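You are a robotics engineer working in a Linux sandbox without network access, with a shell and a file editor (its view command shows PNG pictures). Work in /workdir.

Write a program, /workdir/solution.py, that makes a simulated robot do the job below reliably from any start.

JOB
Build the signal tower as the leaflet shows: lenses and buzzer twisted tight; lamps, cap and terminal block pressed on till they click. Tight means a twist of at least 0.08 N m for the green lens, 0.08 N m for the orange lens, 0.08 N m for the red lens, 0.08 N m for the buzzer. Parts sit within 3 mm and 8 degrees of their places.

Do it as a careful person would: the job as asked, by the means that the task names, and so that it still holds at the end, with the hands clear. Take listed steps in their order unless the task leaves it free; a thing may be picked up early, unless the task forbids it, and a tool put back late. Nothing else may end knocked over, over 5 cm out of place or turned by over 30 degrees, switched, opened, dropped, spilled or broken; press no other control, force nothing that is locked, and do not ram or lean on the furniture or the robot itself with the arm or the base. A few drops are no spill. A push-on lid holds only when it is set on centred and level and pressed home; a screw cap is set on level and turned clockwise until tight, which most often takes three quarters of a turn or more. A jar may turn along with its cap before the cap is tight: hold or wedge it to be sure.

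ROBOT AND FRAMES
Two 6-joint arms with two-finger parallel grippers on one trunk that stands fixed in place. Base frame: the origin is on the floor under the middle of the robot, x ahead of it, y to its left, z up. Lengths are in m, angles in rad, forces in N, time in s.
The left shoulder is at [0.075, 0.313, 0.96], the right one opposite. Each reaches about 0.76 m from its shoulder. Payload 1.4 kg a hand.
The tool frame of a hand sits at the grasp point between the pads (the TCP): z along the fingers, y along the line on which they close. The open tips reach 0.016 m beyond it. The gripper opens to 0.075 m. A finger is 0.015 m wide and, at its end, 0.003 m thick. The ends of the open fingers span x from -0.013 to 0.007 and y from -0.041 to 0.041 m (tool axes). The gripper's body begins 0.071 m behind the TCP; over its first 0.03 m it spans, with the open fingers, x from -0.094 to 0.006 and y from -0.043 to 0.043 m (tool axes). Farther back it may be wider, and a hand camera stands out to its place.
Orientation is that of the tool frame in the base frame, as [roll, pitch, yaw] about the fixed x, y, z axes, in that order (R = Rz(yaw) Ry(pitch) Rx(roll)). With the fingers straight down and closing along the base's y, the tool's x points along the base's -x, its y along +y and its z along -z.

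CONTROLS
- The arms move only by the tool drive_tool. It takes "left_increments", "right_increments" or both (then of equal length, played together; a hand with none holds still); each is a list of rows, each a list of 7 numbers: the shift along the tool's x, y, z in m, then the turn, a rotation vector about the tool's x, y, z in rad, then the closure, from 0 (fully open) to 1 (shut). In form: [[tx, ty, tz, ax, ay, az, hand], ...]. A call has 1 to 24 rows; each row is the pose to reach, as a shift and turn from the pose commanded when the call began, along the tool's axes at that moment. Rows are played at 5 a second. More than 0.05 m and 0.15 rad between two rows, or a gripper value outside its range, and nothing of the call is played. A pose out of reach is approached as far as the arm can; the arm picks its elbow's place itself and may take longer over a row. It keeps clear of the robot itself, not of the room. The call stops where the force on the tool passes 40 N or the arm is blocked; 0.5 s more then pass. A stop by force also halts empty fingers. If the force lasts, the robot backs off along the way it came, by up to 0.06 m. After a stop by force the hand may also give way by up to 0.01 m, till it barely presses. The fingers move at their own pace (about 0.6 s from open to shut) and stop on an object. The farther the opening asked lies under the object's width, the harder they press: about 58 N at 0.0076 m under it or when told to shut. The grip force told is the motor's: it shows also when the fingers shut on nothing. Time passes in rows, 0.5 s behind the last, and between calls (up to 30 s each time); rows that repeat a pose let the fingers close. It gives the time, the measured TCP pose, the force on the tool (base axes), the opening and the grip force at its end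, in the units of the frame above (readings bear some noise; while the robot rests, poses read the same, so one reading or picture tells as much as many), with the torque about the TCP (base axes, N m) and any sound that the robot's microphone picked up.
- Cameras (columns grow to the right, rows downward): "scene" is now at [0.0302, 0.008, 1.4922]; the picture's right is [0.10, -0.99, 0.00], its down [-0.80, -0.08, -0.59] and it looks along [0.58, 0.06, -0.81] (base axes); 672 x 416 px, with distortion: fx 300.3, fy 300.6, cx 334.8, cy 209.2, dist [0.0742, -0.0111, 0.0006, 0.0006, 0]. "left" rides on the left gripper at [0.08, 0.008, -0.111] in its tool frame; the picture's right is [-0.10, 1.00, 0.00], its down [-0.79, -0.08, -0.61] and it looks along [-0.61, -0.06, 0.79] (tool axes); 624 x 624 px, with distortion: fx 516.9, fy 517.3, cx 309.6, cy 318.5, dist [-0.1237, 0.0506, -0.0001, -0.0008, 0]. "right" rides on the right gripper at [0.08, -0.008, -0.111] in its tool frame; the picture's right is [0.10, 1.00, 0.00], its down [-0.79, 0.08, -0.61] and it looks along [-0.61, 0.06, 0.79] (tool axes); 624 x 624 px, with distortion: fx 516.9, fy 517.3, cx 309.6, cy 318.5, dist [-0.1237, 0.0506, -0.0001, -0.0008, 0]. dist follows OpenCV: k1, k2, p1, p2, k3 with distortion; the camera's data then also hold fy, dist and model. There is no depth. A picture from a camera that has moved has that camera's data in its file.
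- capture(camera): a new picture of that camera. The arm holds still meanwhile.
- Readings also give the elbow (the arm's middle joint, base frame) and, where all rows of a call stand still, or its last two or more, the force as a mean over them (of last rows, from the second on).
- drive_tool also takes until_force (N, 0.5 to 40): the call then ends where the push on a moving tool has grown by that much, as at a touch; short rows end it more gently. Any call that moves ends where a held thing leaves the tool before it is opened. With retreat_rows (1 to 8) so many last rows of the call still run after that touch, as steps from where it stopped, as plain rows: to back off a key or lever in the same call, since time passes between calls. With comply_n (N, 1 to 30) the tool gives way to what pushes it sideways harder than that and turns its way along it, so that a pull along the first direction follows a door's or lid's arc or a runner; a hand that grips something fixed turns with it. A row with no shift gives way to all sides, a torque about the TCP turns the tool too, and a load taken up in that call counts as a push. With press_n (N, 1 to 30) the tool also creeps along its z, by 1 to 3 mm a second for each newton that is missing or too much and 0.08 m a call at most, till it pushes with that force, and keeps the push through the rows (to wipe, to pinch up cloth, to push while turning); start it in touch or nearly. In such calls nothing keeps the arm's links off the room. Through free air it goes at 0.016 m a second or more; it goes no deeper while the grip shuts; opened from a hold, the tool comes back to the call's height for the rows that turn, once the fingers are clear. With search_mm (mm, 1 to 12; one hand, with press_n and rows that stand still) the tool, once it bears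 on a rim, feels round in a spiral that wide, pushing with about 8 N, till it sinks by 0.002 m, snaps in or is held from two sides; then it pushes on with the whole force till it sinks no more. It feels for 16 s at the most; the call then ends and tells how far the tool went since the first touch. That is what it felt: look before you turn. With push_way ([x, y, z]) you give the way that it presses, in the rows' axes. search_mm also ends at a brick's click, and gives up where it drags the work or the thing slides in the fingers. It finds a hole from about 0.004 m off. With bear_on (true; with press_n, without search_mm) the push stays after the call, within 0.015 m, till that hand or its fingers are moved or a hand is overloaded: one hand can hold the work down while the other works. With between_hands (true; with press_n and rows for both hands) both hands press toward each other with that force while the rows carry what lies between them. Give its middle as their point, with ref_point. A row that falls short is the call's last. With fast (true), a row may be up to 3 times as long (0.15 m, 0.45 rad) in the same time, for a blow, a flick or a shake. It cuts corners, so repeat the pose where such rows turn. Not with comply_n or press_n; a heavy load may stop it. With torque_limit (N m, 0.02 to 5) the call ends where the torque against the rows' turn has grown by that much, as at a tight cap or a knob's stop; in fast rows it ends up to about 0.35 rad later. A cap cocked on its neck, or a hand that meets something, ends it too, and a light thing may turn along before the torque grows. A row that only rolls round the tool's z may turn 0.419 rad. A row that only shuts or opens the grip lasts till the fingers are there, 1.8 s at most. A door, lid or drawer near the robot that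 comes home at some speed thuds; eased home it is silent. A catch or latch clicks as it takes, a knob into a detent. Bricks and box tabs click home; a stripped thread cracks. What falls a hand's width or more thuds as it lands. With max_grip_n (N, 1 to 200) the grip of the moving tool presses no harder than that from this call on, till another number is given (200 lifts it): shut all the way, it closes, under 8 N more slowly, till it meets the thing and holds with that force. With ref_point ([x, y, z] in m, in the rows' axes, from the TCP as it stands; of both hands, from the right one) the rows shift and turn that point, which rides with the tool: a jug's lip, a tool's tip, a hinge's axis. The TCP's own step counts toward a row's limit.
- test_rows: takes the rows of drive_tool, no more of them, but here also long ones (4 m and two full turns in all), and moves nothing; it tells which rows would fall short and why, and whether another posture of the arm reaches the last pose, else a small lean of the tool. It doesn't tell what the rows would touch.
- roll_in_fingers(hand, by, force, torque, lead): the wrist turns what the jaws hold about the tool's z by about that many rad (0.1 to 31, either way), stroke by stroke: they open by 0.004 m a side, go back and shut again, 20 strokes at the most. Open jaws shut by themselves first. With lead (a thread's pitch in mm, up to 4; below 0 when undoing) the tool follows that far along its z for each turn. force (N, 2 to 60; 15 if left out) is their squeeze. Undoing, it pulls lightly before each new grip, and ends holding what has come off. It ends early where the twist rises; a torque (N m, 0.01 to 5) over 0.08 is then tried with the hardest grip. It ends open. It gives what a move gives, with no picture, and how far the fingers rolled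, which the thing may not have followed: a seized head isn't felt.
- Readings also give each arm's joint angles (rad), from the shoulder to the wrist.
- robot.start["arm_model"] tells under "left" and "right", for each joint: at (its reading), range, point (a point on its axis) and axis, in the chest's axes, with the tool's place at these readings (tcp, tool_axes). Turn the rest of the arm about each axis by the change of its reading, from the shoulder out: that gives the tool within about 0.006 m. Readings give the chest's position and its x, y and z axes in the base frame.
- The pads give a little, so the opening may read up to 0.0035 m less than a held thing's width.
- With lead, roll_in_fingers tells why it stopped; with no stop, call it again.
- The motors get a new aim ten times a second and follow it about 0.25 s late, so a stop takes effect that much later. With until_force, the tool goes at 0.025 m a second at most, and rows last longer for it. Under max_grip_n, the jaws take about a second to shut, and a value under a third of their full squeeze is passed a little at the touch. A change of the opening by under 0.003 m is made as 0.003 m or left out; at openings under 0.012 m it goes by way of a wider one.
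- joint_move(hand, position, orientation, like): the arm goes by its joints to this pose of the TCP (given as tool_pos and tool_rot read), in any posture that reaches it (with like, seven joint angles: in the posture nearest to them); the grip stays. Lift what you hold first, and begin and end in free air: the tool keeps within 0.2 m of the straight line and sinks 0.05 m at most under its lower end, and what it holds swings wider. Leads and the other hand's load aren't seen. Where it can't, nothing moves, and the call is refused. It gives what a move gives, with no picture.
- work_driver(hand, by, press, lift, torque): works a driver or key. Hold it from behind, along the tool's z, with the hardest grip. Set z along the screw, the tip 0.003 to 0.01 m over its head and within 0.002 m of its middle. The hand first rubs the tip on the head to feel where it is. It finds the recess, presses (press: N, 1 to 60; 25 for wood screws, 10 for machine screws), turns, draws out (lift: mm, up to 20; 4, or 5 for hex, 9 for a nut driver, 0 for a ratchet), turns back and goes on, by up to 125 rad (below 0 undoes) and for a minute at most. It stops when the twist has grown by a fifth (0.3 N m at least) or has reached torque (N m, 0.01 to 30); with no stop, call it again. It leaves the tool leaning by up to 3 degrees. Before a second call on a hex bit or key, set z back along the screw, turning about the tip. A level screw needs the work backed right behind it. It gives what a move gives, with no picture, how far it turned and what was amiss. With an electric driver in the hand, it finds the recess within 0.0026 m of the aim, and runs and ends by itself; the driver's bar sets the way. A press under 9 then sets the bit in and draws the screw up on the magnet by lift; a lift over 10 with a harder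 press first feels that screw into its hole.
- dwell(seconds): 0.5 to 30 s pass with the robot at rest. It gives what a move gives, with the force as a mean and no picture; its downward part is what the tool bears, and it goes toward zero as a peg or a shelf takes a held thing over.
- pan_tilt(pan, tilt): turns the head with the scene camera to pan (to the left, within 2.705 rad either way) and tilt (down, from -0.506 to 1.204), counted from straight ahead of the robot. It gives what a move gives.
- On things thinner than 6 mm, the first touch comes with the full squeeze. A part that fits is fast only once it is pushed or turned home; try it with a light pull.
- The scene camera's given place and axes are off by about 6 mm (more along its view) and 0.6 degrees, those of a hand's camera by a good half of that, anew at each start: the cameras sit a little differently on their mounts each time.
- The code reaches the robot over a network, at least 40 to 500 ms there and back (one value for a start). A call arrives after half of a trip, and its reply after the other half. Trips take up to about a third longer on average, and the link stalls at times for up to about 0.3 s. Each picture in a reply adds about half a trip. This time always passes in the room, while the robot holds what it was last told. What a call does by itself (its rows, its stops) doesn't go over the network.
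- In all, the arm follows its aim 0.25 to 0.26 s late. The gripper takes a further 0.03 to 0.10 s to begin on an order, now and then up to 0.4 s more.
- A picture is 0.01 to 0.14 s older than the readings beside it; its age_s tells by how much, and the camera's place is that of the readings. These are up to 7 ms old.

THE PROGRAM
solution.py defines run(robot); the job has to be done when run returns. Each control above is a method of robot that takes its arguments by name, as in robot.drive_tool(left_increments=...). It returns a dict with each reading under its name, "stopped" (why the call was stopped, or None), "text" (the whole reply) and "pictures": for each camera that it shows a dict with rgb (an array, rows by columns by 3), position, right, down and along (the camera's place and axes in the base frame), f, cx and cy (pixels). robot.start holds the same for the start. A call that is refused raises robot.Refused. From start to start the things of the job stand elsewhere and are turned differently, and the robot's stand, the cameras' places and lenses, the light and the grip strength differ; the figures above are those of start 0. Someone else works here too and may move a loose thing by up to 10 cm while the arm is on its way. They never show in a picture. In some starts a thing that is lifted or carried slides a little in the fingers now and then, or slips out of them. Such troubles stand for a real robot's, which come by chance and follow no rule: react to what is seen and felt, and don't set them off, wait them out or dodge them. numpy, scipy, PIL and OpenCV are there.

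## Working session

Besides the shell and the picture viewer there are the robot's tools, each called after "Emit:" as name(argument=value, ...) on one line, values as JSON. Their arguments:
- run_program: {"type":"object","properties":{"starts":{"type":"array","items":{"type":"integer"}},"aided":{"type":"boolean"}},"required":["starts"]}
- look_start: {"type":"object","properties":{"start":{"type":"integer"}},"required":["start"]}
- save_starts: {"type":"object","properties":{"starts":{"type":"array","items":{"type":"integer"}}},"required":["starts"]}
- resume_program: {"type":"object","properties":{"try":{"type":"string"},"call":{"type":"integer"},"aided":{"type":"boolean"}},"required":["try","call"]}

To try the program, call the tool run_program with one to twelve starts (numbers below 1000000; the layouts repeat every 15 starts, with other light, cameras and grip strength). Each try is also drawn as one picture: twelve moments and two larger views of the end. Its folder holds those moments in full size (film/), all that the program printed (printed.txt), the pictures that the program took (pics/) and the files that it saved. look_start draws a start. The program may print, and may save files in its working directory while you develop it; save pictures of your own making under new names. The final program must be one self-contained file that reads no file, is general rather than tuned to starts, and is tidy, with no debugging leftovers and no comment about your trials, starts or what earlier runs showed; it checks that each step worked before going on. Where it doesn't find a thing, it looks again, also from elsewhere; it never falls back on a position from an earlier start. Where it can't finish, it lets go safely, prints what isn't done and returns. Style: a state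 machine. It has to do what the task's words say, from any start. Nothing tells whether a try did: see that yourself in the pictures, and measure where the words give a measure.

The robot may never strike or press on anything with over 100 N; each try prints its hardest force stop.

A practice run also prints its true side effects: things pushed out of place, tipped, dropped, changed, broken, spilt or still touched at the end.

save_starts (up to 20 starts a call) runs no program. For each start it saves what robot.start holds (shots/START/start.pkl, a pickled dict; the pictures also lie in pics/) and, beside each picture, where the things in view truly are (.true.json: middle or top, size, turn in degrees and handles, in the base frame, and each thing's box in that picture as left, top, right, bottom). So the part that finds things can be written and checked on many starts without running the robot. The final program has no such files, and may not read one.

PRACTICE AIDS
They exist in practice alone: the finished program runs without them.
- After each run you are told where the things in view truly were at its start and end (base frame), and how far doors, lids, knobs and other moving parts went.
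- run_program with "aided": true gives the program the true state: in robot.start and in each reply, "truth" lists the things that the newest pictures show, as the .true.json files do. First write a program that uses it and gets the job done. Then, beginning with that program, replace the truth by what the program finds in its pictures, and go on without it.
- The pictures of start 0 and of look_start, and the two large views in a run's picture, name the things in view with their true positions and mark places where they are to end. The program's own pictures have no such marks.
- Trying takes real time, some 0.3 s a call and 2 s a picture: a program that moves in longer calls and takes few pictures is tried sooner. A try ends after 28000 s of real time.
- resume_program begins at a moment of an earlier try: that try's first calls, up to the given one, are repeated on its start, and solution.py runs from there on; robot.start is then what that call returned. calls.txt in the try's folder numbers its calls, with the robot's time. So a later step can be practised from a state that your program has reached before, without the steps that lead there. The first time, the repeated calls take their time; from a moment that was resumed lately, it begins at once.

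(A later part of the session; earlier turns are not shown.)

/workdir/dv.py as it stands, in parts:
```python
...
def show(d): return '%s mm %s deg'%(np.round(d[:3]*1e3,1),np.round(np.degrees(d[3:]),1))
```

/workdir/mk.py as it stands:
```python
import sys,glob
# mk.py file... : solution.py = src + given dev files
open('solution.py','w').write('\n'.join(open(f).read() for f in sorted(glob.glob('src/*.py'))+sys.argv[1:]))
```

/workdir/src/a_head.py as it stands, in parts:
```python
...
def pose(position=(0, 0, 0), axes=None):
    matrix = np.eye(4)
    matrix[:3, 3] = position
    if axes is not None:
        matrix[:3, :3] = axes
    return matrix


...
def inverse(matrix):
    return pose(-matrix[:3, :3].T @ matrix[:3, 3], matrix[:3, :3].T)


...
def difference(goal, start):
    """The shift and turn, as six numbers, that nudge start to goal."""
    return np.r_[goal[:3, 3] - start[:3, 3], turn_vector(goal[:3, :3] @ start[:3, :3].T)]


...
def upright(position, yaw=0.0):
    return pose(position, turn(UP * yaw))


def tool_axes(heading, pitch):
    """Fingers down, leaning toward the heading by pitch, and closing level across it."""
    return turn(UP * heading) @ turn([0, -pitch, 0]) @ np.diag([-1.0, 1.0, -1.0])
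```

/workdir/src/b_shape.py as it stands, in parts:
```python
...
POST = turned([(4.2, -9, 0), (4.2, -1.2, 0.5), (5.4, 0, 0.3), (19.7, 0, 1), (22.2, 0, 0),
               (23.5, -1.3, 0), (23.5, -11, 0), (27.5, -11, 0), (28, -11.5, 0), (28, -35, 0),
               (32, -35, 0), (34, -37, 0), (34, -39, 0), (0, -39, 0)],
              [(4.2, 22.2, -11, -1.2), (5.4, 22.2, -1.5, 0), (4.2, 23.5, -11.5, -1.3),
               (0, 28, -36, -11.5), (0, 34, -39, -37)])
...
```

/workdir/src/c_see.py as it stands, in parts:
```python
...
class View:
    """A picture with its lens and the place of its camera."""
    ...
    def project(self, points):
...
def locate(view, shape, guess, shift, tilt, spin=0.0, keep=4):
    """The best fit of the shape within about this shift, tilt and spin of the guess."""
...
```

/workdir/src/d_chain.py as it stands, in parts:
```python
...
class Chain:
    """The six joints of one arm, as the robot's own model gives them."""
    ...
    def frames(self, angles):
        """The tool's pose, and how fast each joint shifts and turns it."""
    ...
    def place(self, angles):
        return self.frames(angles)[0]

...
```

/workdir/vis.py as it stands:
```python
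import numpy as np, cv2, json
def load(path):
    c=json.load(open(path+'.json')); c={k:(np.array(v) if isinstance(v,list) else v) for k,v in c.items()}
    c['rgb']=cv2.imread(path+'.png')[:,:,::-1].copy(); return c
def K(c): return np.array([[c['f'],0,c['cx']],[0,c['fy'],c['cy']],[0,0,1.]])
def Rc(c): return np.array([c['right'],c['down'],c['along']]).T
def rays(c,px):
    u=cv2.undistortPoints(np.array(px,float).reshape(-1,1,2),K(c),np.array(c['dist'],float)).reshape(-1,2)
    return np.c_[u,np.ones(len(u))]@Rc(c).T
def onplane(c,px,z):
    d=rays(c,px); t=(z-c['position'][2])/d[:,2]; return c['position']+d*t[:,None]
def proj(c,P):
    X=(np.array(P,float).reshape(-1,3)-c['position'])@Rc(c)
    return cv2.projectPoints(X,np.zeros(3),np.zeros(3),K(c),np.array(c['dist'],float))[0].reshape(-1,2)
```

```bash
cd /workdir && cat > t6.py <<'E'
from dv import *
np.set_printoptions(precision=1)
LOG,T=pickle.load(open(sys.argv[1]+'/fr.pkl','rb')); s=pickle.load(open('shots/13/start.pkl','rb')); C=Chain(s,'left')
t=T['tower foot']; g=upright([*t['centre'][:2],0.791]); q0=LOG[0]['qc']; ref=None
for e in LOG:
    x=''
    if e['pic'] is not None:
        v=View(e['pic']); tool=C.place(e['qm'])
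        if ref is None: mount=inverse(tool)@v.place
        v.place=tool@mount; f=locate(v,POST,g,0.015 if ref is None else 0.004,0.05); 
        if ref is None: ref=g=f.place
        x=show(difference(f.place,ref))
    print(e['tag'],e['t'],'cmd',(e['qc']-q0)*1e3,'lag',(e['qm']-e['qc'])*1e3,'tcp',difference(C.place(e['qm']),C.place(e['qc']))[:3]*1e3,x)
E
python3 t6.py runs/007_start13
```

```text
down 6.5 cmd [0. 0. 0. 0. 0. 0.] lag [  1.7 -10.7  13.8  -8.2   0.5  -1.4] tcp [-1.2 -0.3  2. ] 
wait 8.4 cmd [0. 0. 0. 0. 0. 0.] lag [  1.7 -10.4  14.1  -8.8   0.5  -1.4] tcp [-1.2 -0.3  1.8] 
wait 10.3 cmd [0. 0. 0. 0. 0. 0.] lag [ 1.6 -9.3 11.6 -5.3  0.5 -1.4] tcp [-1.3 -0.2  1.7] 
wait 12.2 cmd [0. 0. 0. 0. 0. 0.] lag [ 1.6 -9.1 11.7 -5.6  0.5 -1.4] tcp [-1.3 -0.2  1.6] 
step 13.6 cmd [ 3. -3.  3.  3.  3.  3.] lag [ -0.3  -6.4  10.5 -10.1  -1.9  -3.6] tcp [-0.1  0.1  1. ] 
step 14.9 cmd [ 6. -6.  6.  6.  6.  6.] lag [-1.3 -3.9  6.  -4.1 -2.6  0.6] tcp [-0.2  0.4  0.5] 
step 16.2 cmd [ 9. -9.  9.  9.  9.  9.] lag [-3.9 -1.2  4.8 -8.6 -7.4 -2.1] tcp [ 1.1  0.7 -0.1] 
step 17.6 cmd [ 12. -12.  12.  12.  12.  12.] lag [-2.4  2.3  3.4  0.4 -5.  -4.6] tcp [-0.9  1.3 -2.5] 
step 18.9 cmd [ 15. -15.  15.  15.  15.  15.] lag [-2.3  3.4  4.3 -6.7 -6.7 -5.9] tcp [-0.   0.5 -2.7] 
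step 20.2 cmd [ 18. -18.  18.  18.  18.  18.] lag [-1.7  6.8 -0.2 -6.4 -4.7 -2. ] tcp [ 0.6 -0.  -3. ] 
step 21.5 cmd [ 21. -21.  21.  21.  21.  21.] lag [-2.9  5.3  4.5 -8.7 -6.7 -3.4] tcp [ 0.2  0.7 -3.6] 
step 22.9 cmd [ 24. -24.  24.  24.  24.  24.] lag [ -4.4   5.    4.3 -11.2  -8.8  -5.3] tcp [ 1.1  0.9 -3.1] 
step 24.2 cmd [ 21. -21.  21.  21.  21.  21.] lag [-3.   2.8  5.3 -5.  -6.8 -3.5] tcp [-0.4  1.1 -2.9] 
step 25.5 cmd [ 18. -18.  18.  18.  18.  18.] lag [-1.3 -0.6 -0.4 -0.9 -2.2 -0.1] tcp [0.5 0.2 0.5] 
step 26.8 cmd [ 15. -15.  15.  15.  15.  15.] lag [ 0.3 -0.2 -7.7  6.  -2.   3.4] tcp [ 0.6 -1.1  2.1] 
step 28.1 cmd [ 12. -12.  12.  12.  12.  12.] lag [ 1.4 -2.1 -3.2  1.4  1.   4.8] tcp [ 0.4 -1.2  2.1] 
step 29.5 cmd [ 9. -9.  9.  9.  9.  9.] lag [  1.9   2.3 -11.9   8.7   0.1   1. ] tcp [ 0.7 -1.6  1.9] 
step 30.9 cmd [ 6. -6.  6.  6.  6.  6.] lag [ 1.7 -0.6 -6.9  9.6  3.1  1.4] tcp [-0.2 -0.5  1.7] 
step 32.2 cmd [ 3. -3.  3.  3.  3.  3.] lag [  0.8   0.2 -10.   12.9   5.    2.9] tcp [0.2 0.2 2. ] 
step 33.5 cmd [0. 0. 0. 0. 0. 0.] lag [ 1.8 -2.6  5.5 -5.9  7.  -2.1] tcp [0.1 0.2 0.2] 
step 34.9 cmd [-3.  3. -3. -3. -3. -3.] lag [ 0.9 -2.9  3.3  0.6  3.7  1.8] tcp [-0.6  0.3  0.4] 
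step 36.2 cmd [-6.  6. -6. -6. -6. -6.] lag [ 0.4 -4.8 -0.2  5.   3.9  2.8] tcp [-0.2  0.4  2.2] 
step 37.6 cmd [-3.  3. -3. -3. -3. -3.] lag [-1.4 -2.9  2.7 -2.8  1.7  0.8] tcp [0.7 0.8 1. ] 
step 39.0 cmd [0. 0. 0. 0. 0. 0.] lag [-3.1 -1.3  1.3 -0.9 -1.1 -2. ] tcp [0.8 1.5 0.4] 
same 41.1 cmd [ 0.3 -0.3  1.3  0.2 -1.1  0.7] lag [-1.2 -7.2 -1.7  0.7  0.5  0.6] tcp [1.5 0.  4.5] [0. 0. 0.] mm [0. 0. 0.] deg
same 43.9 cmd [ 2.6  1.9 -1.4 -2.5 -1.2  0.1] lag [-0.  -7.3 -6.1  7.5 -0.1 -2.3] tcp [ 1.1 -0.4  5.4] [-0.1  0.  -0. ] mm [-0. -0.  0.] deg
same 46.7 cmd [-4.7 -0.4 -2.5 -1.5 -1.1 -0.6] lag [-2.6 -2.5 -3.3  0.2 -2.6 -6.2] tcp [1.7 0.6 2.5] [ 0.1  0.2 -0. ] mm [-0.2 -0.   0. ] deg
same 49.5 cmd [ 0.8  2.1 -0.3  2.7 -1.3  0.7] lag [-3.1 -5.8 -1.5 -1.3 -2.5 -3.7] tcp [2.  0.7 3.9] [-0.1  0.1  0.1] mm [-0.  -0.1  0. ] deg
same 52.4 cmd [ 1.8  0.2 -1.5 -1.8 -0.9  0.4] lag [ -3.8 -11.   11.  -11.9  -0.9  -4.7] tcp [1.7 1.7 3.6] [-0.1  0.4 -0.1] mm [-0.2 -0.2  0. ] deg
same 55.1 cmd [-2.  -0.4 -0.3  1.1  0.4  0.7] lag [-5.7 -4.  -6.1 -0.3 -7.6 -7.9] tcp [3.2 1.  4.4] [-0.  -0.2  0.1] mm [-0.1 -0.1  0. ] deg
same 58.1 cmd [-1.3 -0.3  1.6  3.  -2.5  3. ] lag [-2.1 -9.   6.9 -1.2 -3.  -2.9] tcp [-0.1  1.   2.7] [-0.2 -0.3  0.6] mm [-0.2 -0.1  0. ] deg
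same 60.9 cmd [ 2.7  1.6  0.5 -0.6  2.9  3.9] lag [-1.6 -8.3  8.1 -5.2 -2.5  1.3] tcp [0.1 0.5 2.4] [-0.4 -0.1 -0.2] mm [-0.1 -0.1  0. ] deg
j1 63.0 cmd [2. 0. 0. 0. 0. 0.] lag [-1.7 -6.8  7.  -4.2 -0.   4.6] tcp [0.1 0.8 1.8] [-0.1  0.3  0.2] mm [-0.2 -0.1  0. ] deg
j1 64.9 cmd [4. 0. 0. 0. 0. 0.] lag [-2.  -6.6  7.  -4.4  1.   6. ] tcp [0.3 1.  1.7] [-0.3 -0.2  0.1] mm [-0.2 -0.1  0. ] deg
j1 66.9 cmd [2. 0. 0. 0. 0. 0.] lag [-1.6 -4.5  3.2 -2.7  0.   4.7] tcp [0.5 0.5 1.7] [0.2 0.5 0.1] mm [-0.  0.  0.] deg
j1 68.9 cmd [0. 0. 0. 0. 0. 0.] lag [-1.1 -4.5  4.  -3.5 -0.9  3.6] tcp [0.3 0.2 1.5] [0.5 1.2 0.1] mm [-0.2 -0.1  0. ] deg
j1 70.9 cmd [-2.  0.  0.  0.  0.  0.] lag [ 0.  -4.6  3.7 -2.1  0.6  2.8] tcp [-0.  -0.   1.5] [0.9 1.8 0.1] mm [-0.1 -0.2  0. ] deg
j1 72.9 cmd [-4.  0.  0.  0.  0.  0.] lag [ 1.3 -4.4  3.4 -2.   0.2  2.3] tcp [-0.4 -0.7  1.5] [1.1 1.9 0.1] mm [-0.1 -0.1  0. ] deg
j1 74.8 cmd [-6.  0.  0.  0.  0.  0.] lag [ 0.3 -4.5  4.8 -3.3 -1.6 -0.1] tcp [-0.3 -0.4  1.2] [ 1.   1.8 -0.1] mm [ 0. -0.  0.] deg
j1 77.0 cmd [-8.  0.  0.  0.  0.  0.] lag [ 2.4 -6.1  6.3 -6.1  0.6  0. ] tcp [-0.3 -1.3  1.9] [1.2 1.8 0.5] mm [ 0.  -0.2  0. ] deg
j1 79.0 cmd [-6.  0.  0.  0.  0.  0.] lag [ 0.2 -5.8  8.9 -6.1 -2.3 -1. ] tcp [-0.7 -0.2  0.8] [0.8 1.5 0.2] mm [-0.  -0.1  0. ] deg
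j1 81.0 cmd [-4.  0.  0.  0.  0.  0.] lag [ 0.9 -5.4  8.5 -6.1 -1.3  0.4] tcp [-0.8 -0.4  0.7] [0.2 0.3 0.2] mm [-0.1 -0.1  0. ] deg
j1 83.0 cmd [-2.  0.  0.  0.  0.  0.] lag [ 0.7 -4.6  7.4 -5.9 -0.2  1.8] tcp [-0.5 -0.3  0.6] [-0.  -0.5  0.1] mm [-0.  -0.1  0. ] deg
j1 85.0 cmd [0. 0. 0. 0. 0. 0.] lag [-0.7 -5.1  8.4 -6.3 -1.8  2.3] tcp [-0.4  0.2  0.6] [ 0. -0.  0.] mm [-0.1 -0.1  0. ] deg
j1 87.0 cmd [2. 0. 0. 0. 0. 0.] lag [-2.4 -5.4  8.6 -6.2 -1.7  2.5] tcp [0.  1.1 0.7] [-0.1 -0.   0.2] mm [-0.2 -0.   0. ] deg
```

```bash
cd /workdir && cat > t7.py <<'E'
from dv import *
np.set_printoptions(precision=1)
LOG,T=pickle.load(open(sys.argv[1]+'/fr.pkl','rb')); s=pickle.load(open('shots/13/start.pkl','rb')); C=Chain(s,'left')
q0=LOG[0]['qc']; print(q0*1e3); P0=C.place(q0)
for e in LOG[:33]:
    qj=np.array(e['qj'])[[0,1,3,4,5,6]]; J=C.frames(qj)[1]; tau=J.T@np.r_[e['F'],e['T']]
    print(e['tag'],'cmd',(e['qc']-q0)*1e3,'qj',(qj-q0)*1e3,'qm',(e['qm']-q0)*1e3,'tau/k',tau/[80,80,80,10,10,10]*1e3,difference(C.place(e['qm']),P0)*1e3)
E
python3 t7.py runs/007_start13
```

```text
[ 486.9  904.5 1230.2  357.2 1570.8   -0. ]
down cmd [0. 0. 0. 0. 0. 0.] qj [  2.1 -10.5  12.8  -6.2   0.2  -2. ] qm [  1.7 -10.7  13.8  -8.2   0.5  -1.4] tau/k [  2.1  -3.9  -8.  -44.3  -3.3   3.4] [-1.2 -0.3  2.  -1.2 -5.  -2.5]
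wait cmd [0. 0. 0. 0. 0. 0.] qj [ 2.1 -9.5 12.8 -6.2  0.2 -2. ] qm [  1.7 -10.4  14.1  -8.8   0.5  -1.4] tau/k [ -2.2 -11.3 -10.9 -44.5   4.7  -1.1] [-1.2 -0.3  1.8 -1.2 -5.  -2.5]
wait cmd [0. 0. 0. 0. 0. 0.] qj [ 2.1 -9.5 12.8 -6.2  0.2 -2. ] qm [ 1.6 -9.3 11.6 -5.3  0.5 -1.4] tau/k [-6.8  4.1  3.3 12.7 15.8 -1. ] [-1.3 -0.2  1.7 -0.3 -3.2 -2.5]
wait cmd [0. 0. 0. 0. 0. 0.] qj [ 2.1 -9.5 12.8 -6.2  0.2 -2. ] qm [ 1.6 -9.1 11.7 -5.6  0.5 -1.4] tau/k [  3.6  -4.8  -4.  -14.8 -10.4   2.7] [-1.3 -0.2  1.6 -0.3 -3.2 -2.5]
step cmd [ 3. -3.  3.  3.  3.  3.] qj [  2.1 -10.5  13.8  -6.2   0.2  -2. ] qm [ 2.7 -9.4 13.5 -7.1  1.1 -0.6] tau/k [ 3.9  0.9  0.2  0.9 -9.2  4.7] [-1.7 -0.6  1.3 -0.3 -3.2 -2.5]
step cmd [ 6. -6.  6.  6.  6.  6.] qj [ 5.1 -9.5 12.8  2.8  2.2  5. ] qm [ 4.7 -9.9 12.   1.9  3.4  6.6] tau/k [  5.2   1.2   5.   32.2 -14.7  -1.5] [-3.5 -0.9  1.1  0.7  4.1  2.6]
step cmd [ 9. -9.  9.  9.  9.  9.] qj [  5.1 -10.5  13.8   0.8   2.2   7. ] qm [  5.1 -10.2  13.8   0.4   1.6   6.9] tau/k [  2.1   2.8  -1.2 -17.5  -2.9  -3.5] [-3.9 -1.3  0.8 -0.7  4.9  1.4]
step cmd [ 12. -12.  12.  12.  12.  12.] qj [ 10.1 -10.5  15.8  10.8   7.2   7. ] qm [ 9.6 -9.7 15.4 12.4  7.   7.4] tau/k [-0.1  2.8  2.6  8.2 -3.9 -3.6] [-7.5 -1.3 -1.3  9.6 15.3  0.5]
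step cmd [ 15. -15.  15.  15.  15.  15.] qj [ 12.1 -10.5  17.8  10.8   9.2   9. ] qm [ 12.7 -11.6  19.3   8.3   8.3   9.1] tau/k [ 1.1 -0.6 -0.5 -4.1 -5.2  1.6] [-8.3 -2.7 -1.2  8.6 13.5 -0.5]
step cmd [ 18. -18.  18.  18.  18.  18.] qj [ 17.1 -10.5  17.8  12.8  14.2  17. ] qm [ 16.3 -11.2  17.8  11.6  13.3  16. ] tau/k [ -1.3   1.2  -3.1 -28.2   3.8  -6.8] [-9.3 -3.9 -1.2  9.5 15.3  4.5]
step cmd [ 21. -21.  21.  21.  21.  21.] qj [ 17.1 -14.5  24.8  12.8  14.2  17. ] qm [ 18.1 -15.7  25.5  12.3  14.3  17.6] tau/k [ -3.1   1.1  -5.7 -45.8   6.3  -9.9] [-11.4  -3.8  -1.5  11.4  18.9   4.5]
step cmd [ 24. -24.  24.  24.  24.  24.] qj [ 19.1 -19.5  29.8  10.8  14.2  17. ] qm [ 19.6 -19.   28.3  12.8  15.2  18.7] tau/k [  0.3  -0.1  -4.7 -33.2  -2.1  -3.2] [-12.2  -4.2  -0.7  11.4  18.9   4.5]
step cmd [ 21. -21.  21.  21.  21.  21.] qj [ 17.1 -19.5  27.8  12.8  14.2  17. ] qm [ 18.  -18.2  26.3  16.   14.2  17.5] tau/k [-1.2  8.2  5.4 13.7 -2.3  2.9] [-12.   -3.4  -0.8  12.3  20.6   4.5]
step cmd [ 18. -18.  18.  18.  18.  18.] qj [ 16.1 -19.5  17.8  16.8  14.2  17. ] qm [ 16.7 -18.6  17.6  17.1  15.8  17.9] tau/k [ 1.3 -2.2  2.5 21.9 -4.  -0.6] [-9.4 -3.7  2.3  9.3 13.2  7.1]
step cmd [ 15. -15.  15.  15.  15.  15.] qj [ 16.1 -16.5   8.8  19.8  14.2  17. ] qm [ 15.3 -15.2   7.3  21.   13.   18.4] tau/k [-1.9  6.4 11.4 62.4  1.1 -1. ] [-7.7 -4.3  3.6  5.6 11.7  7.2]
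step cmd [ 12. -12.  12.  12.  12.  12.] qj [ 14.1 -14.5   6.8  14.8  14.2  17. ] qm [ 13.4 -14.1   8.8  13.4  13.   16.8] tau/k [ 1.9  1.4  0.3 -0.4 -5.4  4.1] [-6.2 -3.8  3.3  4.   6.9  7.8]
step cmd [ 9. -9.  9.  9.  9.  9.] qj [10.1 -7.5 -1.2 16.8  9.2 10. ] qm [10.9 -6.7 -2.9 17.7  9.1 10. ] tau/k [ -0.4  -5.2 -15.9 -96.6   1.2   5.2] [-4.3 -3.6  2.8  4.9  6.5  2.5]
step cmd [ 6. -6.  6.  6.  6.  6.] qj [ 7.1 -5.5 -1.2 16.8  9.2  7. ] qm [ 7.7 -6.6 -0.9 15.6  9.1  7.4] tau/k [ 2.3  6.7 11.3 62.6 -3.   4. ] [-3.5 -1.8  2.3  6.3  5.7  3.7]
step cmd [ 3. -3.  3.  3.  3.  3.] qj [ 3.1 -2.5 -8.2 16.8  7.2  5. ] qm [ 3.8 -2.8 -7.  15.9  8.   5.9] tau/k [ 4.5  1.1  5.2 32.9 -9.1  7.3] [-1.4 -0.5  2.3  5.3  4.   5.7]
step cmd [0. 0. 0. 0. 0. 0.] qj [ 2.1 -0.5  1.8 -3.2  5.2 -3. ] qm [ 1.8 -2.6  5.5 -5.9  7.  -2.1] tau/k [  5.2  -5.9  -6.7 -30.1 -11.6   4. ] [ 0.1  0.2  0.2  4.6 -5.9  0.8]
step cmd [-3.  3. -3. -3. -3. -3.] qj [-1.9 -0.5  1.8 -4.2  0.2 -2. ] qm [-2.1  0.1  0.3 -2.4  0.7 -1.2] tau/k [ 0.7 -1.4  2.1 20.  -1.3  1.3] [ 1.   1.   0.1  0.2 -2.4  1.5]
step cmd [-6.  6. -6. -6. -6. -6.] qj [-4.9 -0.5 -3.2 -4.2 -1.8 -3. ] qm [-5.6  1.2 -6.2 -1.  -2.1 -3.2] tau/k [-0.2  4.4  8.7 49.3  6.3 -0.2] [ 3.1  1.8  1.6 -2.5 -5.5  1.8]
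step cmd [-3.  3. -3. -3. -3. -3.] qj [-4.9 -0.5  1.8 -8.2 -1.8 -3. ] qm [-4.4  0.1 -0.3 -5.8 -1.3 -2.2] tau/k [ -4.   -1.7  -2.5 -13.5  10.5  -0.1] [ 2.3  1.5  0.7 -2.5 -5.5  1.8]
step cmd [0. 0. 0. 0. 0. 0.] qj [-3.9 -0.5 -0.2  0.8 -1.8 -3. ] qm [-3.1 -1.3  1.3 -0.9 -1.1 -2. ] tau/k [-3.5  7.3  9.6 47.4  8.4 -0.1] [ 0.8  1.5  0.4 -0.2 -1.   0.8]
same cmd [ 0.3 -0.3  1.3  0.2 -1.1  0.7] qj [-1.9 -7.5 -0.2  0.8 -1.8  0. ] qm [-0.9 -7.4 -0.5  0.9 -0.6  1.3] tau/k [ 0.9 -6.3 -2.7 -1.5 -8.   0.6] [ 1.  -0.1  4.2 -4.4 -5.6  1.6]
same cmd [ 2.6  1.9 -1.4 -2.5 -1.2  0.1] qj [ 2.1 -5.5 -7.2  3.8 -3.8 -3. ] qm [ 2.6 -5.4 -7.5  4.9 -1.3 -2.3] tau/k [ 1.2 -4.   1.6 22.1 -2.5 -7.3] [ 0.9 -2.3  5.1 -3.5 -7.2 -5.2]
same cmd [-4.7 -0.4 -2.5 -1.5 -1.1 -0.6] qj [-6.9 -3.5 -5.2 -3.2 -3.8 -7. ] qm [-7.2 -2.9 -5.8 -1.3 -3.7 -6.8] tau/k [ -3.8   9.8  18.3 100.5   8.3  -0.8] [ 3.9  2.3  3.8 -3.6 -9.4 -0.5]
same cmd [ 0.8  2.1 -0.3  2.7 -1.3  0.7] qj [-1.9 -3.5 -1.2  0.8 -3.8 -3. ] qm [-2.3 -3.7 -1.7  1.4 -3.9 -3. ] tau/k [  2.8  -1.5  -0.2   3.5 -11.7   4.6] [ 1.   0.4  2.5 -3.  -2.9 -2.4]
same cmd [ 1.8  0.2 -1.5 -1.8 -0.9  0.4] qj [ -1.9 -10.5   8.8 -13.2  -1.8  -3. ] qm [ -2.  -10.8   9.5 -13.8  -1.8  -4.3] tau/k [-4.  -5.2 -3.  -5.5  8.2 -6.2] [  1.9   0.2   4.2  -5.9 -13.8  -2.5]
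same cmd [-2.  -0.4 -0.3  1.1  0.4  0.7] qj [-6.9 -5.5 -5.2 -1.2 -6.8 -7. ] qm [-7.7 -4.4 -6.4  0.8 -7.2 -7.2] tau/k [ 0.1 -6.9 -2.9 -1.2 -1.7 -2.2] [ 3.7  2.1  4.6 -5.8 -8.2 -2.4]
same cmd [-1.3 -0.3  1.6  3.  -2.5  3. ] qj [-3.9 -9.5  6.8  2.8 -4.8  0. ] qm [-3.4 -9.3  8.5  1.8 -5.5  0.1] tau/k [   4.1  -11.7  -25.9 -149.3  -13.1   -5.7] [-1.   1.7  2.  -3.5  3.   0.2]
same cmd [ 2.7  1.6  0.5 -0.6  2.9  3.9] qj [ 0.1 -5.5  8.8 -6.2  0.2  3. ] qm [ 1.1 -6.8  8.6 -5.9  0.4  5.3] tau/k [  0.5  10.   27.6 164.9   4.3   3.8] [-0.7 -0.5  1.4 -4.4 -2.2  3.4]
j1 cmd [2. 0. 0. 0. 0. 0.] qj [ 0.1 -7.5  8.8 -8.2  0.2  5. ] qm [ 0.3 -6.8  7.  -4.2 -0.   4.6] tau/k [-0.1 -8.3 -2.5  4.8 -2.5  2.1] [-0.4 -0.2  1.8 -4.4 -2.2  3.4]
```

```bash
cd /workdir && cat > exp.py <<'E'
import pickle
def run(robot):
    LOG=[]
    for h,a in(('left',0.5),('right',-0.12)):
        C=Chain(robot.start,h)
        p=C.points[0]+0.27*np.array([np.cos(a),np.sin(a),0]); p[2]=1.08
        r=robot.joint_move(hand=h,position=p.tolist(),orientation=Rotation.from_matrix(tool_axes(a,0.35)).as_euler('xyz').tolist())
        if r['stopped']: print(r['stopped'])
    r=robot.pan_tilt(pan=0.1,tilt=1.0)
    c=robot.capture(camera='scene'); LOG.append(dict(cam='scene',tag='scene',pic=c['pictures']['scene'],truth=c['truth'],read={k:v for k,v in r.items() if k!='pictures'}))
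    for g in(0,0.5):
        r=robot.drive_tool(left_increments=[[0]*6+[g]]*3,right_increments=[[0]*6+[g]]*3)
        for h in('left','right'):
            LOG.append(dict(cam=h,tag='fingers',pic=robot.capture(camera=h)['pictures'][h],read={k:v for k,v in r.items() if k!='pictures'}))
    pickle.dump(dict(log=LOG,start=dict(robot.start)),open('log.pkl','wb'))
E
python3 mk.py exp.py
```

```text
(no output)
```

Emit:
run_program(starts=[15,16,17,18,19,20,21,22], aided=true)

```text
start 15: the program ran to its end; ended at 7 s after 10 calls; force stops 0; side effects: none; picture: runs/008_start15/film.png
truly, at the start (base frame, m): tower foot middle [0.528, 0.088, 0.765], turned 159.0 degrees; joint ring middle [0.44, -0.107, 0.769], turned -76.0 degrees; joint ring middle [0.483, -0.278, 0.769], turned -76.0 degrees; joint ring middle [0.517, -0.088, 0.769], turned -76.0 degrees; joint ring middle [0.561, -0.258, 0.769], turned -76.0 degrees; green lamp middle [0.474, 0.488, 0.774], turned -84.0 degrees; green lens middle [0.656, 0.33, 0.781], turned -84.0 degrees; orange lamp middle [0.492, 0.313, 0.774], turned -84.0 degrees; orange lens middle [0.563, 0.409, 0.781], turned -84.0 degrees; red lamp middle [0.483, 0.4, 0.774], turned -84.0 degrees; red lens middle [0.638, 0.505, 0.781], turned -84.0 degrees; buzzer middle [0.6, -0.067, 0.776], turned -76.0 degrees; tower cap middle [0.643, -0.238, 0.767], turned -76.0 degrees; terminal block middle [0.461, -0.192, 0.765], turned -76.0 degrees; tower parts board middle [0.563, 0.409, 0.75], turned -84.0 degrees; tower fittings board middle [0.539, -0.173, 0.753], turned -76.0 degrees
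truly, at the end (base frame, m): tower foot middle [0.528, 0.088, 0.765], turned 159.0 degrees; joint ring middle [0.44, -0.107, 0.769], turned -76.0 degrees; joint ring middle [0.483, -0.278, 0.769], turned -76.0 degrees; joint ring middle [0.517, -0.088, 0.769], turned -76.0 degrees; joint ring middle [0.561, -0.258, 0.769], turned -76.0 degrees; green lamp middle [0.474, 0.488, 0.774], turned -84.0 degrees; green lens middle [0.656, 0.33, 0.781], turned -84.0 degrees; orange lamp middle [0.492, 0.313, 0.774], turned -84.0 degrees; orange lens middle [0.563, 0.409, 0.781], turned -84.0 degrees; red lamp middle [0.483, 0.4, 0.774], turned -84.0 degrees; red lens middle [0.638, 0.505, 0.781], turned -84.0 degrees; buzzer middle [0.6, -0.067, 0.776], turned -76.0 degrees; tower cap middle [0.643, -0.238, 0.767], turned -76.0 degrees; terminal block middle [0.461, -0.192, 0.765], turned -76.0 degrees; tower parts board middle [0.563, 0.409, 0.75], turned -84.0 degrees; tower fittings board middle [0.539, -0.173, 0.753], turned -76.0 degrees

start 16: the program ran to its end; ended at 8 s after 10 calls; force stops 0; side effects: none; picture: runs/008_start16/film.png
truly, at the start (base frame, m): tower foot middle [0.527, 0.091, 0.765], turned -75.0 degrees; joint ring middle [0.362, -0.209, 0.769], turned -63.0 degrees; joint ring middle [0.441, -0.367, 0.769], turned -63.0 degrees; joint ring middle [0.433, -0.174, 0.769], turned -63.0 degrees; joint ring middle [0.512, -0.331, 0.769], turned -63.0 degrees; green lamp middle [0.384, 0.463, 0.774], turned -91.0 degrees; green lens middle [0.546, 0.285, 0.781], turned -91.0 degrees; orange lamp middle [0.381, 0.287, 0.774], turned -91.0 degrees; orange lens middle [0.462, 0.374, 0.781], turned -91.0 degrees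; red lamp middle [0.382, 0.375, 0.774], turned -91.0 degrees; red lens middle [0.549, 0.461, 0.781], turned -91.0 degrees; buzzer middle [0.509, -0.135, 0.776], turned -63.0 degrees; tower cap middle [0.588, -0.293, 0.767], turned -63.0 degrees; terminal block middle [0.401, -0.288, 0.765], turned -63.0 degrees; tower parts board middle [0.462, 0.374, 0.75], turned -91.0 degrees; tower fittings board middle [0.473, -0.252, 0.753], turned -63.0 degrees
truly, at the end (base frame, m): tower foot middle [0.527, 0.091, 0.765], turned -75.0 degrees; joint ring middle [0.362, -0.209, 0.769], turned -63.0 degrees; joint ring middle [0.441, -0.367, 0.769], turned -63.0 degrees; joint ring middle [0.433, -0.174, 0.769], turned -63.0 degrees; joint ring middle [0.512, -0.331, 0.769], turned -63.0 degrees; green lamp middle [0.384, 0.463, 0.774], turned -91.0 degrees; green lens middle [0.546, 0.285, 0.781], turned -91.0 degrees; orange lamp middle [0.381, 0.287, 0.774], turned -91.0 degrees; orange lens middle [0.462, 0.374, 0.781], turned -91.0 degrees; red lamp middle [0.382, 0.375, 0.774], turned -91.0 degrees; red lens middle [0.549, 0.461, 0.781], turned -91.0 degrees; buzzer middle [0.509, -0.135, 0.776], turned -63.0 degrees; tower cap middle [0.588, -0.293, 0.767], turned -63.0 degrees; terminal block middle [0.401, -0.288, 0.765], turned -63.0 degrees; tower parts board middle [0.462, 0.374, 0.75], turned -91.0 degrees; tower fittings board middle [0.473, -0.252, 0.753], turned -63.0 degrees

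start 17: the program ran to its end; ended at 7 s after 10 calls; force stops 0; side effects: none; picture: runs/008_start17/film.png
truly, at the start (base frame, m): tower foot middle [0.506, 0.043, 0.765], turned -104.0 degrees; joint ring middle [0.382, -0.191, 0.769], turned -74.0 degrees; joint ring middle [0.429, -0.36, 0.769], turned -74.0 degrees; joint ring middle [0.46, -0.169, 0.769], turned -74.0 degrees; joint ring middle [0.506, -0.339, 0.769], turned -74.0 degrees; green lamp middle [0.382, 0.385, 0.774], turned -91.0 degrees; green lens middle [0.545, 0.206, 0.781], turned -91.0 degrees; orange lamp middle [0.38, 0.209, 0.774], turned -91.0 degrees; orange lens middle [0.461, 0.295, 0.781], turned -91.0 degrees; red lamp middle [0.381, 0.297, 0.774], turned -91.0 degrees; red lens middle [0.547, 0.382, 0.781], turned -91.0 degrees; buzzer middle [0.541, -0.146, 0.776], turned -74.0 degrees; tower cap middle [0.588, -0.316, 0.767], turned -74.0 degrees; terminal block middle [0.406, -0.275, 0.765], turned -74.0 degrees; tower parts board middle [0.461, 0.295, 0.75], turned -91.0 degrees; tower fittings board middle [0.483, -0.254, 0.753], turned -74.0 degrees
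truly, at the end (base frame, m): tower foot middle [0.506, 0.043, 0.765], turned -104.0 degrees; joint ring middle [0.382, -0.191, 0.769], turned -74.0 degrees; joint ring middle [0.429, -0.36, 0.769], turned -74.0 degrees; joint ring middle [0.46, -0.169, 0.769], turned -74.0 degrees; joint ring middle [0.506, -0.339, 0.769], turned -74.0 degrees; green lamp middle [0.382, 0.385, 0.774], turned -91.0 degrees; green lens middle [0.545, 0.206, 0.781], turned -91.0 degrees; orange lamp middle [0.38, 0.209, 0.774], turned -91.0 degrees; orange lens middle [0.461, 0.295, 0.781], turned -91.0 degrees; red lamp middle [0.381, 0.297, 0.774], turned -91.0 degrees; red lens middle [0.547, 0.382, 0.781], turned -91.0 degrees; buzzer middle [0.541, -0.146, 0.776], turned -74.0 degrees; tower cap middle [0.588, -0.316, 0.767], turned -74.0 degrees; terminal block middle [0.406, -0.275, 0.765], turned -74.0 degrees; tower fittings board middle [0.483, -0.254, 0.753], turned -74.0 degrees; tower parts board middle [0.461, 0.295, 0.75], turned -91.0 degrees

start 18: the program ran to its end; ended at 7 s after 10 calls; force stops 0; side effects: none; picture: runs/008_start18/film.png
truly, at the start (base frame, m): tower foot middle [0.555, 0.013, 0.765], turned -5.0 degrees; joint ring middle [0.363, -0.243, 0.769], turned -66.0 degrees; joint ring middle [0.433, -0.404, 0.769], turned -66.0 degrees; joint ring middle [0.436, -0.211, 0.769], turned -66.0 degrees; joint ring middle [0.506, -0.373, 0.769], turned -66.0 degrees; green lamp middle [0.463, 0.366, 0.774], turned -85.0 degrees; green lens middle [0.641, 0.204, 0.781], turned -85.0 degrees; orange lamp middle [0.477, 0.19, 0.774], turned -85.0 degrees; orange lens middle [0.549, 0.285, 0.781], turned -85.0 degrees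; red lamp middle [0.47, 0.278, 0.774], turned -85.0 degrees; red lens middle [0.627, 0.379, 0.781], turned -85.0 degrees; buzzer middle [0.514, -0.177, 0.776], turned -66.0 degrees; tower cap middle [0.584, -0.338, 0.767], turned -66.0 degrees; terminal block middle [0.398, -0.324, 0.765], turned -66.0 degrees; tower fittings board middle [0.471, -0.292, 0.753], turned -66.0 degrees; tower parts board middle [0.549, 0.285, 0.75], turned -85.0 degrees
truly, at the end (base frame, m): tower foot middle [0.555, 0.013, 0.765], turned -5.0 degrees; joint ring middle [0.363, -0.243, 0.769], turned -66.0 degrees; joint ring middle [0.433, -0.404, 0.769], turned -66.0 degrees; joint ring middle [0.436, -0.211, 0.769], turned -66.0 degrees; joint ring middle [0.506, -0.373, 0.769], turned -66.0 degrees; green lamp middle [0.463, 0.366, 0.774], turned -85.0 degrees; green lens middle [0.641, 0.204, 0.781], turned -85.0 degrees; orange lamp middle [0.477, 0.19, 0.774], turned -85.0 degrees; orange lens middle [0.549, 0.285, 0.781], turned -85.0 degrees; red lamp middle [0.47, 0.278, 0.774], turned -85.0 degrees; red lens middle [0.627, 0.379, 0.781], turned -85.0 degrees; buzzer middle [0.514, -0.177, 0.776], turned -66.0 degrees; tower cap middle [0.584, -0.338, 0.767], turned -66.0 degrees; terminal block middle [0.398, -0.324, 0.765], turned -66.0 degrees; tower fittings board middle [0.471, -0.292, 0.753], turned -66.0 degrees; tower parts board middle [0.549, 0.285, 0.75], turned -85.0 degrees

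start 19: the program ran to its end; ended at 7 s after 10 calls; force stops 0; side effects: none; picture: runs/008_start19/film.png
truly, at the start (base frame, m): tower foot middle [0.422, 0.141, 0.765], turned 67.0 degrees; joint ring middle [0.407, -0.098, 0.769], turned -107.0 degrees; joint ring middle [0.356, -0.266, 0.769], turned -107.0 degrees; joint ring middle [0.483, -0.121, 0.769], turned -107.0 degrees; joint ring middle [0.433, -0.289, 0.769], turned -107.0 degrees; green lamp middle [0.397, 0.518, 0.774], turned -97.0 degrees; green lens middle [0.54, 0.324, 0.781], turned -97.0 degrees; orange lamp middle [0.376, 0.343, 0.774], turned -97.0 degrees; orange lens middle [0.466, 0.421, 0.781], turned -97.0 degrees; red lamp middle [0.387, 0.431, 0.774], turned -97.0 degrees; red lens middle [0.561, 0.498, 0.781], turned -97.0 degrees; buzzer middle [0.565, -0.145, 0.776], turned -107.0 degrees; tower cap middle [0.514, -0.314, 0.767], turned -107.0 degrees; terminal block middle [0.382, -0.182, 0.765], turned -107.0 degrees; tower parts board middle [0.466, 0.421, 0.75], turned -97.0 degrees; tower fittings board middle [0.458, -0.205, 0.753], turned -107.0 degrees
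truly, at the end (base frame, m): tower foot middle [0.422, 0.141, 0.765], turned 67.0 degrees; joint ring middle [0.407, -0.098, 0.769], turned -107.0 degrees; joint ring middle [0.356, -0.266, 0.769], turned -107.0 degrees; joint ring middle [0.483, -0.121, 0.769], turned -107.0 degrees; joint ring middle [0.433, -0.289, 0.769], turned -107.0 degrees; green lamp middle [0.397, 0.518, 0.774], turned -97.0 degrees; green lens middle [0.54, 0.324, 0.781], turned -97.0 degrees; orange lamp middle [0.376, 0.343, 0.774], turned -97.0 degrees; orange lens middle [0.466, 0.421, 0.781], turned -97.0 degrees; red lamp middle [0.387, 0.431, 0.774], turned -97.0 degrees; red lens middle [0.561, 0.498, 0.781], turned -97.0 degrees; buzzer middle [0.565, -0.145, 0.776], turned -107.0 degrees; tower cap middle [0.514, -0.314, 0.767], turned -107.0 degrees; terminal block middle [0.382, -0.182, 0.765], turned -107.0 degrees; tower parts board middle [0.466, 0.421, 0.75], turned -97.0 degrees; tower fittings board middle [0.458, -0.205, 0.753], turned -107.0 degrees

start 20: the program ran to its end; ended at 8 s after 10 calls; force stops 0; side effects: none; picture: runs/008_start20/film.png
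truly, at the start (base frame, m): tower foot middle [0.502, 0.197, 0.765], turned 89.0 degrees; joint ring middle [0.355, 0.052, 0.769], turned -99.0 degrees; joint ring middle [0.327, -0.122, 0.769], turned -99.0 degrees; joint ring middle [0.434, 0.039, 0.769], turned -99.0 degrees; joint ring middle [0.406, -0.134, 0.769], turned -99.0 degrees; green lamp middle [0.418, 0.546, 0.774], turned -89.0 degrees; green lens middle [0.585, 0.371, 0.781], turned -89.0 degrees; orange lamp middle [0.42, 0.37, 0.774], turned -89.0 degrees; orange lens middle [0.499, 0.458, 0.781], turned -89.0 degrees; red lamp middle [0.419, 0.458, 0.774], turned -89.0 degrees; red lens middle [0.583, 0.547, 0.781], turned -89.0 degrees; buzzer middle [0.518, 0.026, 0.776], turned -99.0 degrees; tower cap middle [0.49, -0.148, 0.767], turned -99.0 degrees; terminal block middle [0.341, -0.035, 0.765], turned -99.0 degrees; tower parts board middle [0.499, 0.458, 0.75], turned -89.0 degrees; tower fittings board middle [0.42, -0.048, 0.753], turned -99.0 degrees
truly, at the end (base frame, m): tower foot middle [0.502, 0.197, 0.765], turned 89.0 degrees; joint ring middle [0.355, 0.052, 0.769], turned -99.0 degrees; joint ring middle [0.327, -0.122, 0.769], turned -99.0 degrees; joint ring middle [0.434, 0.039, 0.769], turned -99.0 degrees; joint ring middle [0.406, -0.134, 0.769], turned -99.0 degrees; green lamp middle [0.418, 0.546, 0.774], turned -89.0 degrees; green lens middle [0.585, 0.371, 0.781], turned -89.0 degrees; orange lamp middle [0.42, 0.37, 0.774], turned -89.0 degrees; orange lens middle [0.499, 0.458, 0.781], turned -89.0 degrees; red lamp middle [0.419, 0.458, 0.774], turned -89.0 degrees; red lens middle [0.583, 0.547, 0.781], turned -89.0 degrees; buzzer middle [0.518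, 0.026, 0.776], turned -99.0 degrees; tower cap middle [0.49, -0.148, 0.767], turned -99.0 degrees; terminal block middle [0.341, -0.035, 0.765], turned -99.0 degrees; tower parts board middle [0.499, 0.458, 0.75], turned -89.0 degrees; tower fittings board middle [0.42, -0.048, 0.753], turned -99.0 degrees

start 21: the program ran to its end; ended at 8 s after 10 calls; force stops 0; side effects: none; picture: runs/008_start21/film.png
truly, at the start (base frame, m): tower foot middle [0.521, 0.022, 0.765], turned 3.0 degrees; joint ring middle [0.415, -0.26, 0.769], turned -76.0 degrees; joint ring middle [0.459, -0.431, 0.769], turned -76.0 degrees; joint ring middle [0.493, -0.24, 0.769], turned -76.0 degrees; joint ring middle [0.537, -0.411, 0.769], turned -76.0 degrees; green lamp middle [0.453, 0.415, 0.774], turned -102.0 degrees; green lens middle [0.576, 0.207, 0.781], turned -102.0 degrees; orange lamp middle [0.415, 0.243, 0.774], turned -102.0 degrees; orange lens middle [0.512, 0.311, 0.781], turned -102.0 degrees; red lamp middle [0.434, 0.329, 0.774], turned -102.0 degrees; red lens middle [0.614, 0.379, 0.781], turned -102.0 degrees; buzzer middle [0.575, -0.219, 0.776], turned -76.0 degrees; tower cap middle [0.619, -0.39, 0.767], turned -76.0 degrees; terminal block middle [0.437, -0.345, 0.765], turned -76.0 degrees; tower parts board middle [0.512, 0.311, 0.75], turned -102.0 degrees; tower fittings board middle [0.515, -0.325, 0.753], turned -76.0 degrees
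truly, at the end (base frame, m): tower foot middle [0.521, 0.022, 0.765], turned 3.0 degrees; joint ring middle [0.415, -0.26, 0.769], turned -76.0 degrees; joint ring middle [0.459, -0.431, 0.769], turned -76.0 degrees; joint ring middle [0.493, -0.24, 0.769], turned -76.0 degrees; joint ring middle [0.537, -0.411, 0.769], turned -76.0 degrees; green lamp middle [0.453, 0.415, 0.774], turned -102.0 degrees; green lens middle [0.576, 0.207, 0.781], turned -102.0 degrees; orange lamp middle [0.415, 0.243, 0.774], turned -102.0 degrees; orange lens middle [0.512, 0.311, 0.781], turned -102.0 degrees; red lamp middle [0.434, 0.329, 0.774], turned -102.0 degrees; red lens middle [0.614, 0.379, 0.781], turned -102.0 degrees; buzzer middle [0.575, -0.219, 0.776], turned -76.0 degrees; tower cap middle [0.619, -0.39, 0.767], turned -76.0 degrees; terminal block middle [0.437, -0.345, 0.765], turned -76.0 degrees; tower fittings board middle [0.515, -0.325, 0.753], turned -76.0 degrees; tower parts board middle [0.512, 0.311, 0.75], turned -102.0 degrees

start 22: the program ran to its end; ended at 9 s after 10 calls; force stops 0; side effects: none; picture: runs/008_start22/film.png
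truly, at the start (base frame, m): tower foot middle [0.522, 0.024, 0.765], turned -128.0 degrees; joint ring middle [0.451, -0.171, 0.769], turned -94.0 degrees; joint ring middle [0.439, -0.347, 0.769], turned -94.0 degrees; joint ring middle [0.531, -0.177, 0.769], turned -94.0 degrees; joint ring middle [0.519, -0.352, 0.769], turned -94.0 degrees; green lamp middle [0.426, 0.4, 0.774], turned -71.0 degrees; green lens middle [0.639, 0.287, 0.781], turned -71.0 degrees; orange lamp middle [0.483, 0.234, 0.774], turned -71.0 degrees; orange lens middle [0.53, 0.343, 0.781], turned -71.0 degrees; red lamp middle [0.455, 0.317, 0.774], turned -71.0 degrees; red lens middle [0.582, 0.453, 0.781], turned -71.0 degrees; buzzer middle [0.616, -0.183, 0.776], turned -94.0 degrees; tower cap middle [0.604, -0.358, 0.767], turned -94.0 degrees; terminal block middle [0.445, -0.259, 0.765], turned -94.0 degrees; tower fittings board middle [0.525, -0.265, 0.753], turned -94.0 degrees; tower parts board middle [0.53, 0.343, 0.75], turned -71.0 degrees
truly, at the end (base frame, m): tower foot middle [0.522, 0.024, 0.765], turned -128.0 degrees; joint ring middle [0.451, -0.171, 0.769], turned -94.0 degrees; joint ring middle [0.439, -0.347, 0.769], turned -94.0 degrees; joint ring middle [0.531, -0.177, 0.769], turned -94.0 degrees; joint ring middle [0.519, -0.352, 0.769], turned -94.0 degrees; green lamp middle [0.426, 0.4, 0.774], turned -71.0 degrees; green lens middle [0.639, 0.287, 0.781], turned -71.0 degrees; orange lamp middle [0.483, 0.234, 0.774], turned -71.0 degrees; orange lens middle [0.53, 0.343, 0.781], turned -71.0 degrees; red lamp middle [0.455, 0.317, 0.774], turned -71.0 degrees; red lens middle [0.582, 0.453, 0.781], turned -71.0 degrees; buzzer middle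 [0.616, -0.183, 0.776], turned -94.0 degrees; tower cap middle [0.604, -0.358, 0.767], turned -94.0 degrees; terminal block middle [0.445, -0.259, 0.765], turned -94.0 degrees; tower fittings board middle [0.525, -0.265, 0.753], turned -94.0 degrees; tower parts board middle [0.53, 0.343, 0.75], turned -71.0 degrees
```

```bash
cd /workdir && cat > t8.py <<'E'
from dv import *
ims=[];fs=[]
for st in range(15,23):
    L=pickle.load(open(f'runs/008_start{st}/log.pkl','rb'))['log']
    ims.append(cv2.resize(L[0]['pic']['rgb'][60:290,90:580,::-1],None,fx=1.0,fy=1.0))
    fs.append(cv2.resize(L[1+st%4]['pic']['rgb'][::-1,::-1,::-1],(245,245),interpolation=cv2.INTER_AREA))
ims.append(np.hstack(fs[:2])[:230])
cv2.imwrite('tmp/a.png',np.vstack([np.hstack(ims[i:i+3]) for i in(0,3,6)]+[np.hstack(fs[2:])]))
E
python3 t8.py
```

```text
(no output)
```

View /workdir/tmp/a.png

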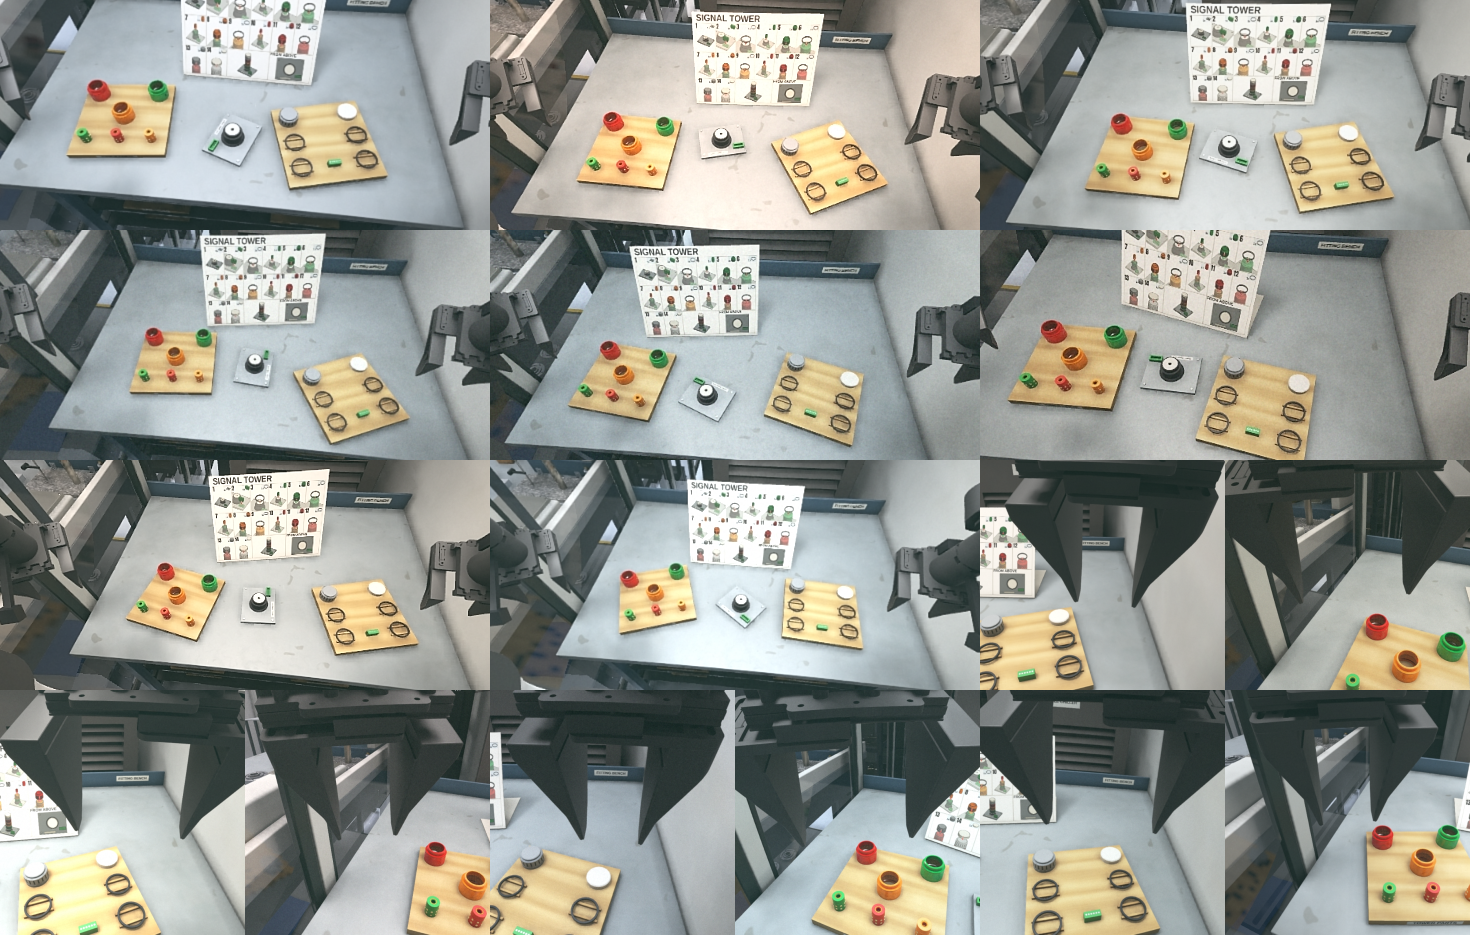

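```bash
cd /workdir && cat > t9.py <<'E'
from dv import *
from scipy.optimize import least_squares
def tool_of(r,h): return pose(r[h+'_tool_pos'],Rotation.from_euler('xyz',r[h+'_tool_rot']).as_matrix())
def nominal(h):
    s=1 if h=='left' else -1
    A=np.array([[-0.10*s,1,0],[-0.79,-0.08*s,-0.61],[-0.61,-0.06*s,0.79]]).T
    return A
groups=[]
for st in range(15,23):
    L=pickle.load(open(f'runs/008_start{st}/log.pkl','rb'))['log']
    for h in('left','right'):
        E=[e for e in L if e['cam']==h]; M=[inverse(tool_of(e['read'],h))@View(e['pic']).place for e in E]
        groups.append((h,E,M))
NOM={}
for h in('left','right'):
    M=[m for g in groups if g[0]==h for m in g[2]]; P=np.array([m[:3,3] for m in M]); R=Rotation.from_matrix([m[:3,:3] for m in M])
    print(h,P.mean(0)*1e3,P.std(0)*1e3,np.array2string(R.mean().as_rotvec(),precision=4),np.degrees((R*R.mean().inv()).as_rotvec().std(0)))
    NOM[h]=pose(P.mean(0),R.mean().as_matrix())
e=pickle.load(open('runs/005_start0/log.pkl','rb'))['log'][1]; v=View(e['pic'],NOM['left']); w=e['read']['left_grip_width']
def px(x,y): return np.array([623-x/1.4,623-((y-588)/1.4+40)])
def tri(a,b):
    f=lambda p:np.r_[v.project([p[0],w/2+p[1],p[2]])-px(*a),v.project([p[0],-w/2-p[1],p[2]])-px(*b)]
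    r=least_squares(f,[0,0,0.0]); return r.x*1e3,r.fun
print(w,tri((264,1068),(641,1038)),tri((255,1071),(651,1035)),tri((266,1027),(626,1000)),tri((182,985),(700,955)),sep='\n')
pickle.dump((groups,NOM),open('tmp/fing.pkl','wb'))
E
python3 t9.py
```

```text
left [  80.38    7.92 -110.42] [0.34 0.15 0.33] [-0.4971 -0.5478  1.6012] [0.06 0.05 0.05]
right [  80.28   -8.16 -111.21] [0.44 0.43 0.29] [-0.534  -0.4836  1.4155] [0.05 0.06 0.07]
0.0749
(array([ 25.34,  -8.54, -15.27]), array([-0.06, -0.75,  0.07,  0.77]))
(array([ 26.25,  -7.52, -16.79]), array([ 0.06,  0.77, -0.07, -0.8 ]))
(array([ 15.83,  -7.78, -11.85]), array([-0.07, -0.86,  0.08,  0.89]))
(array([ 11.87,   4.45, -18.54]), array([-0.28, -3.66,  0.3 ,  3.81]))
```

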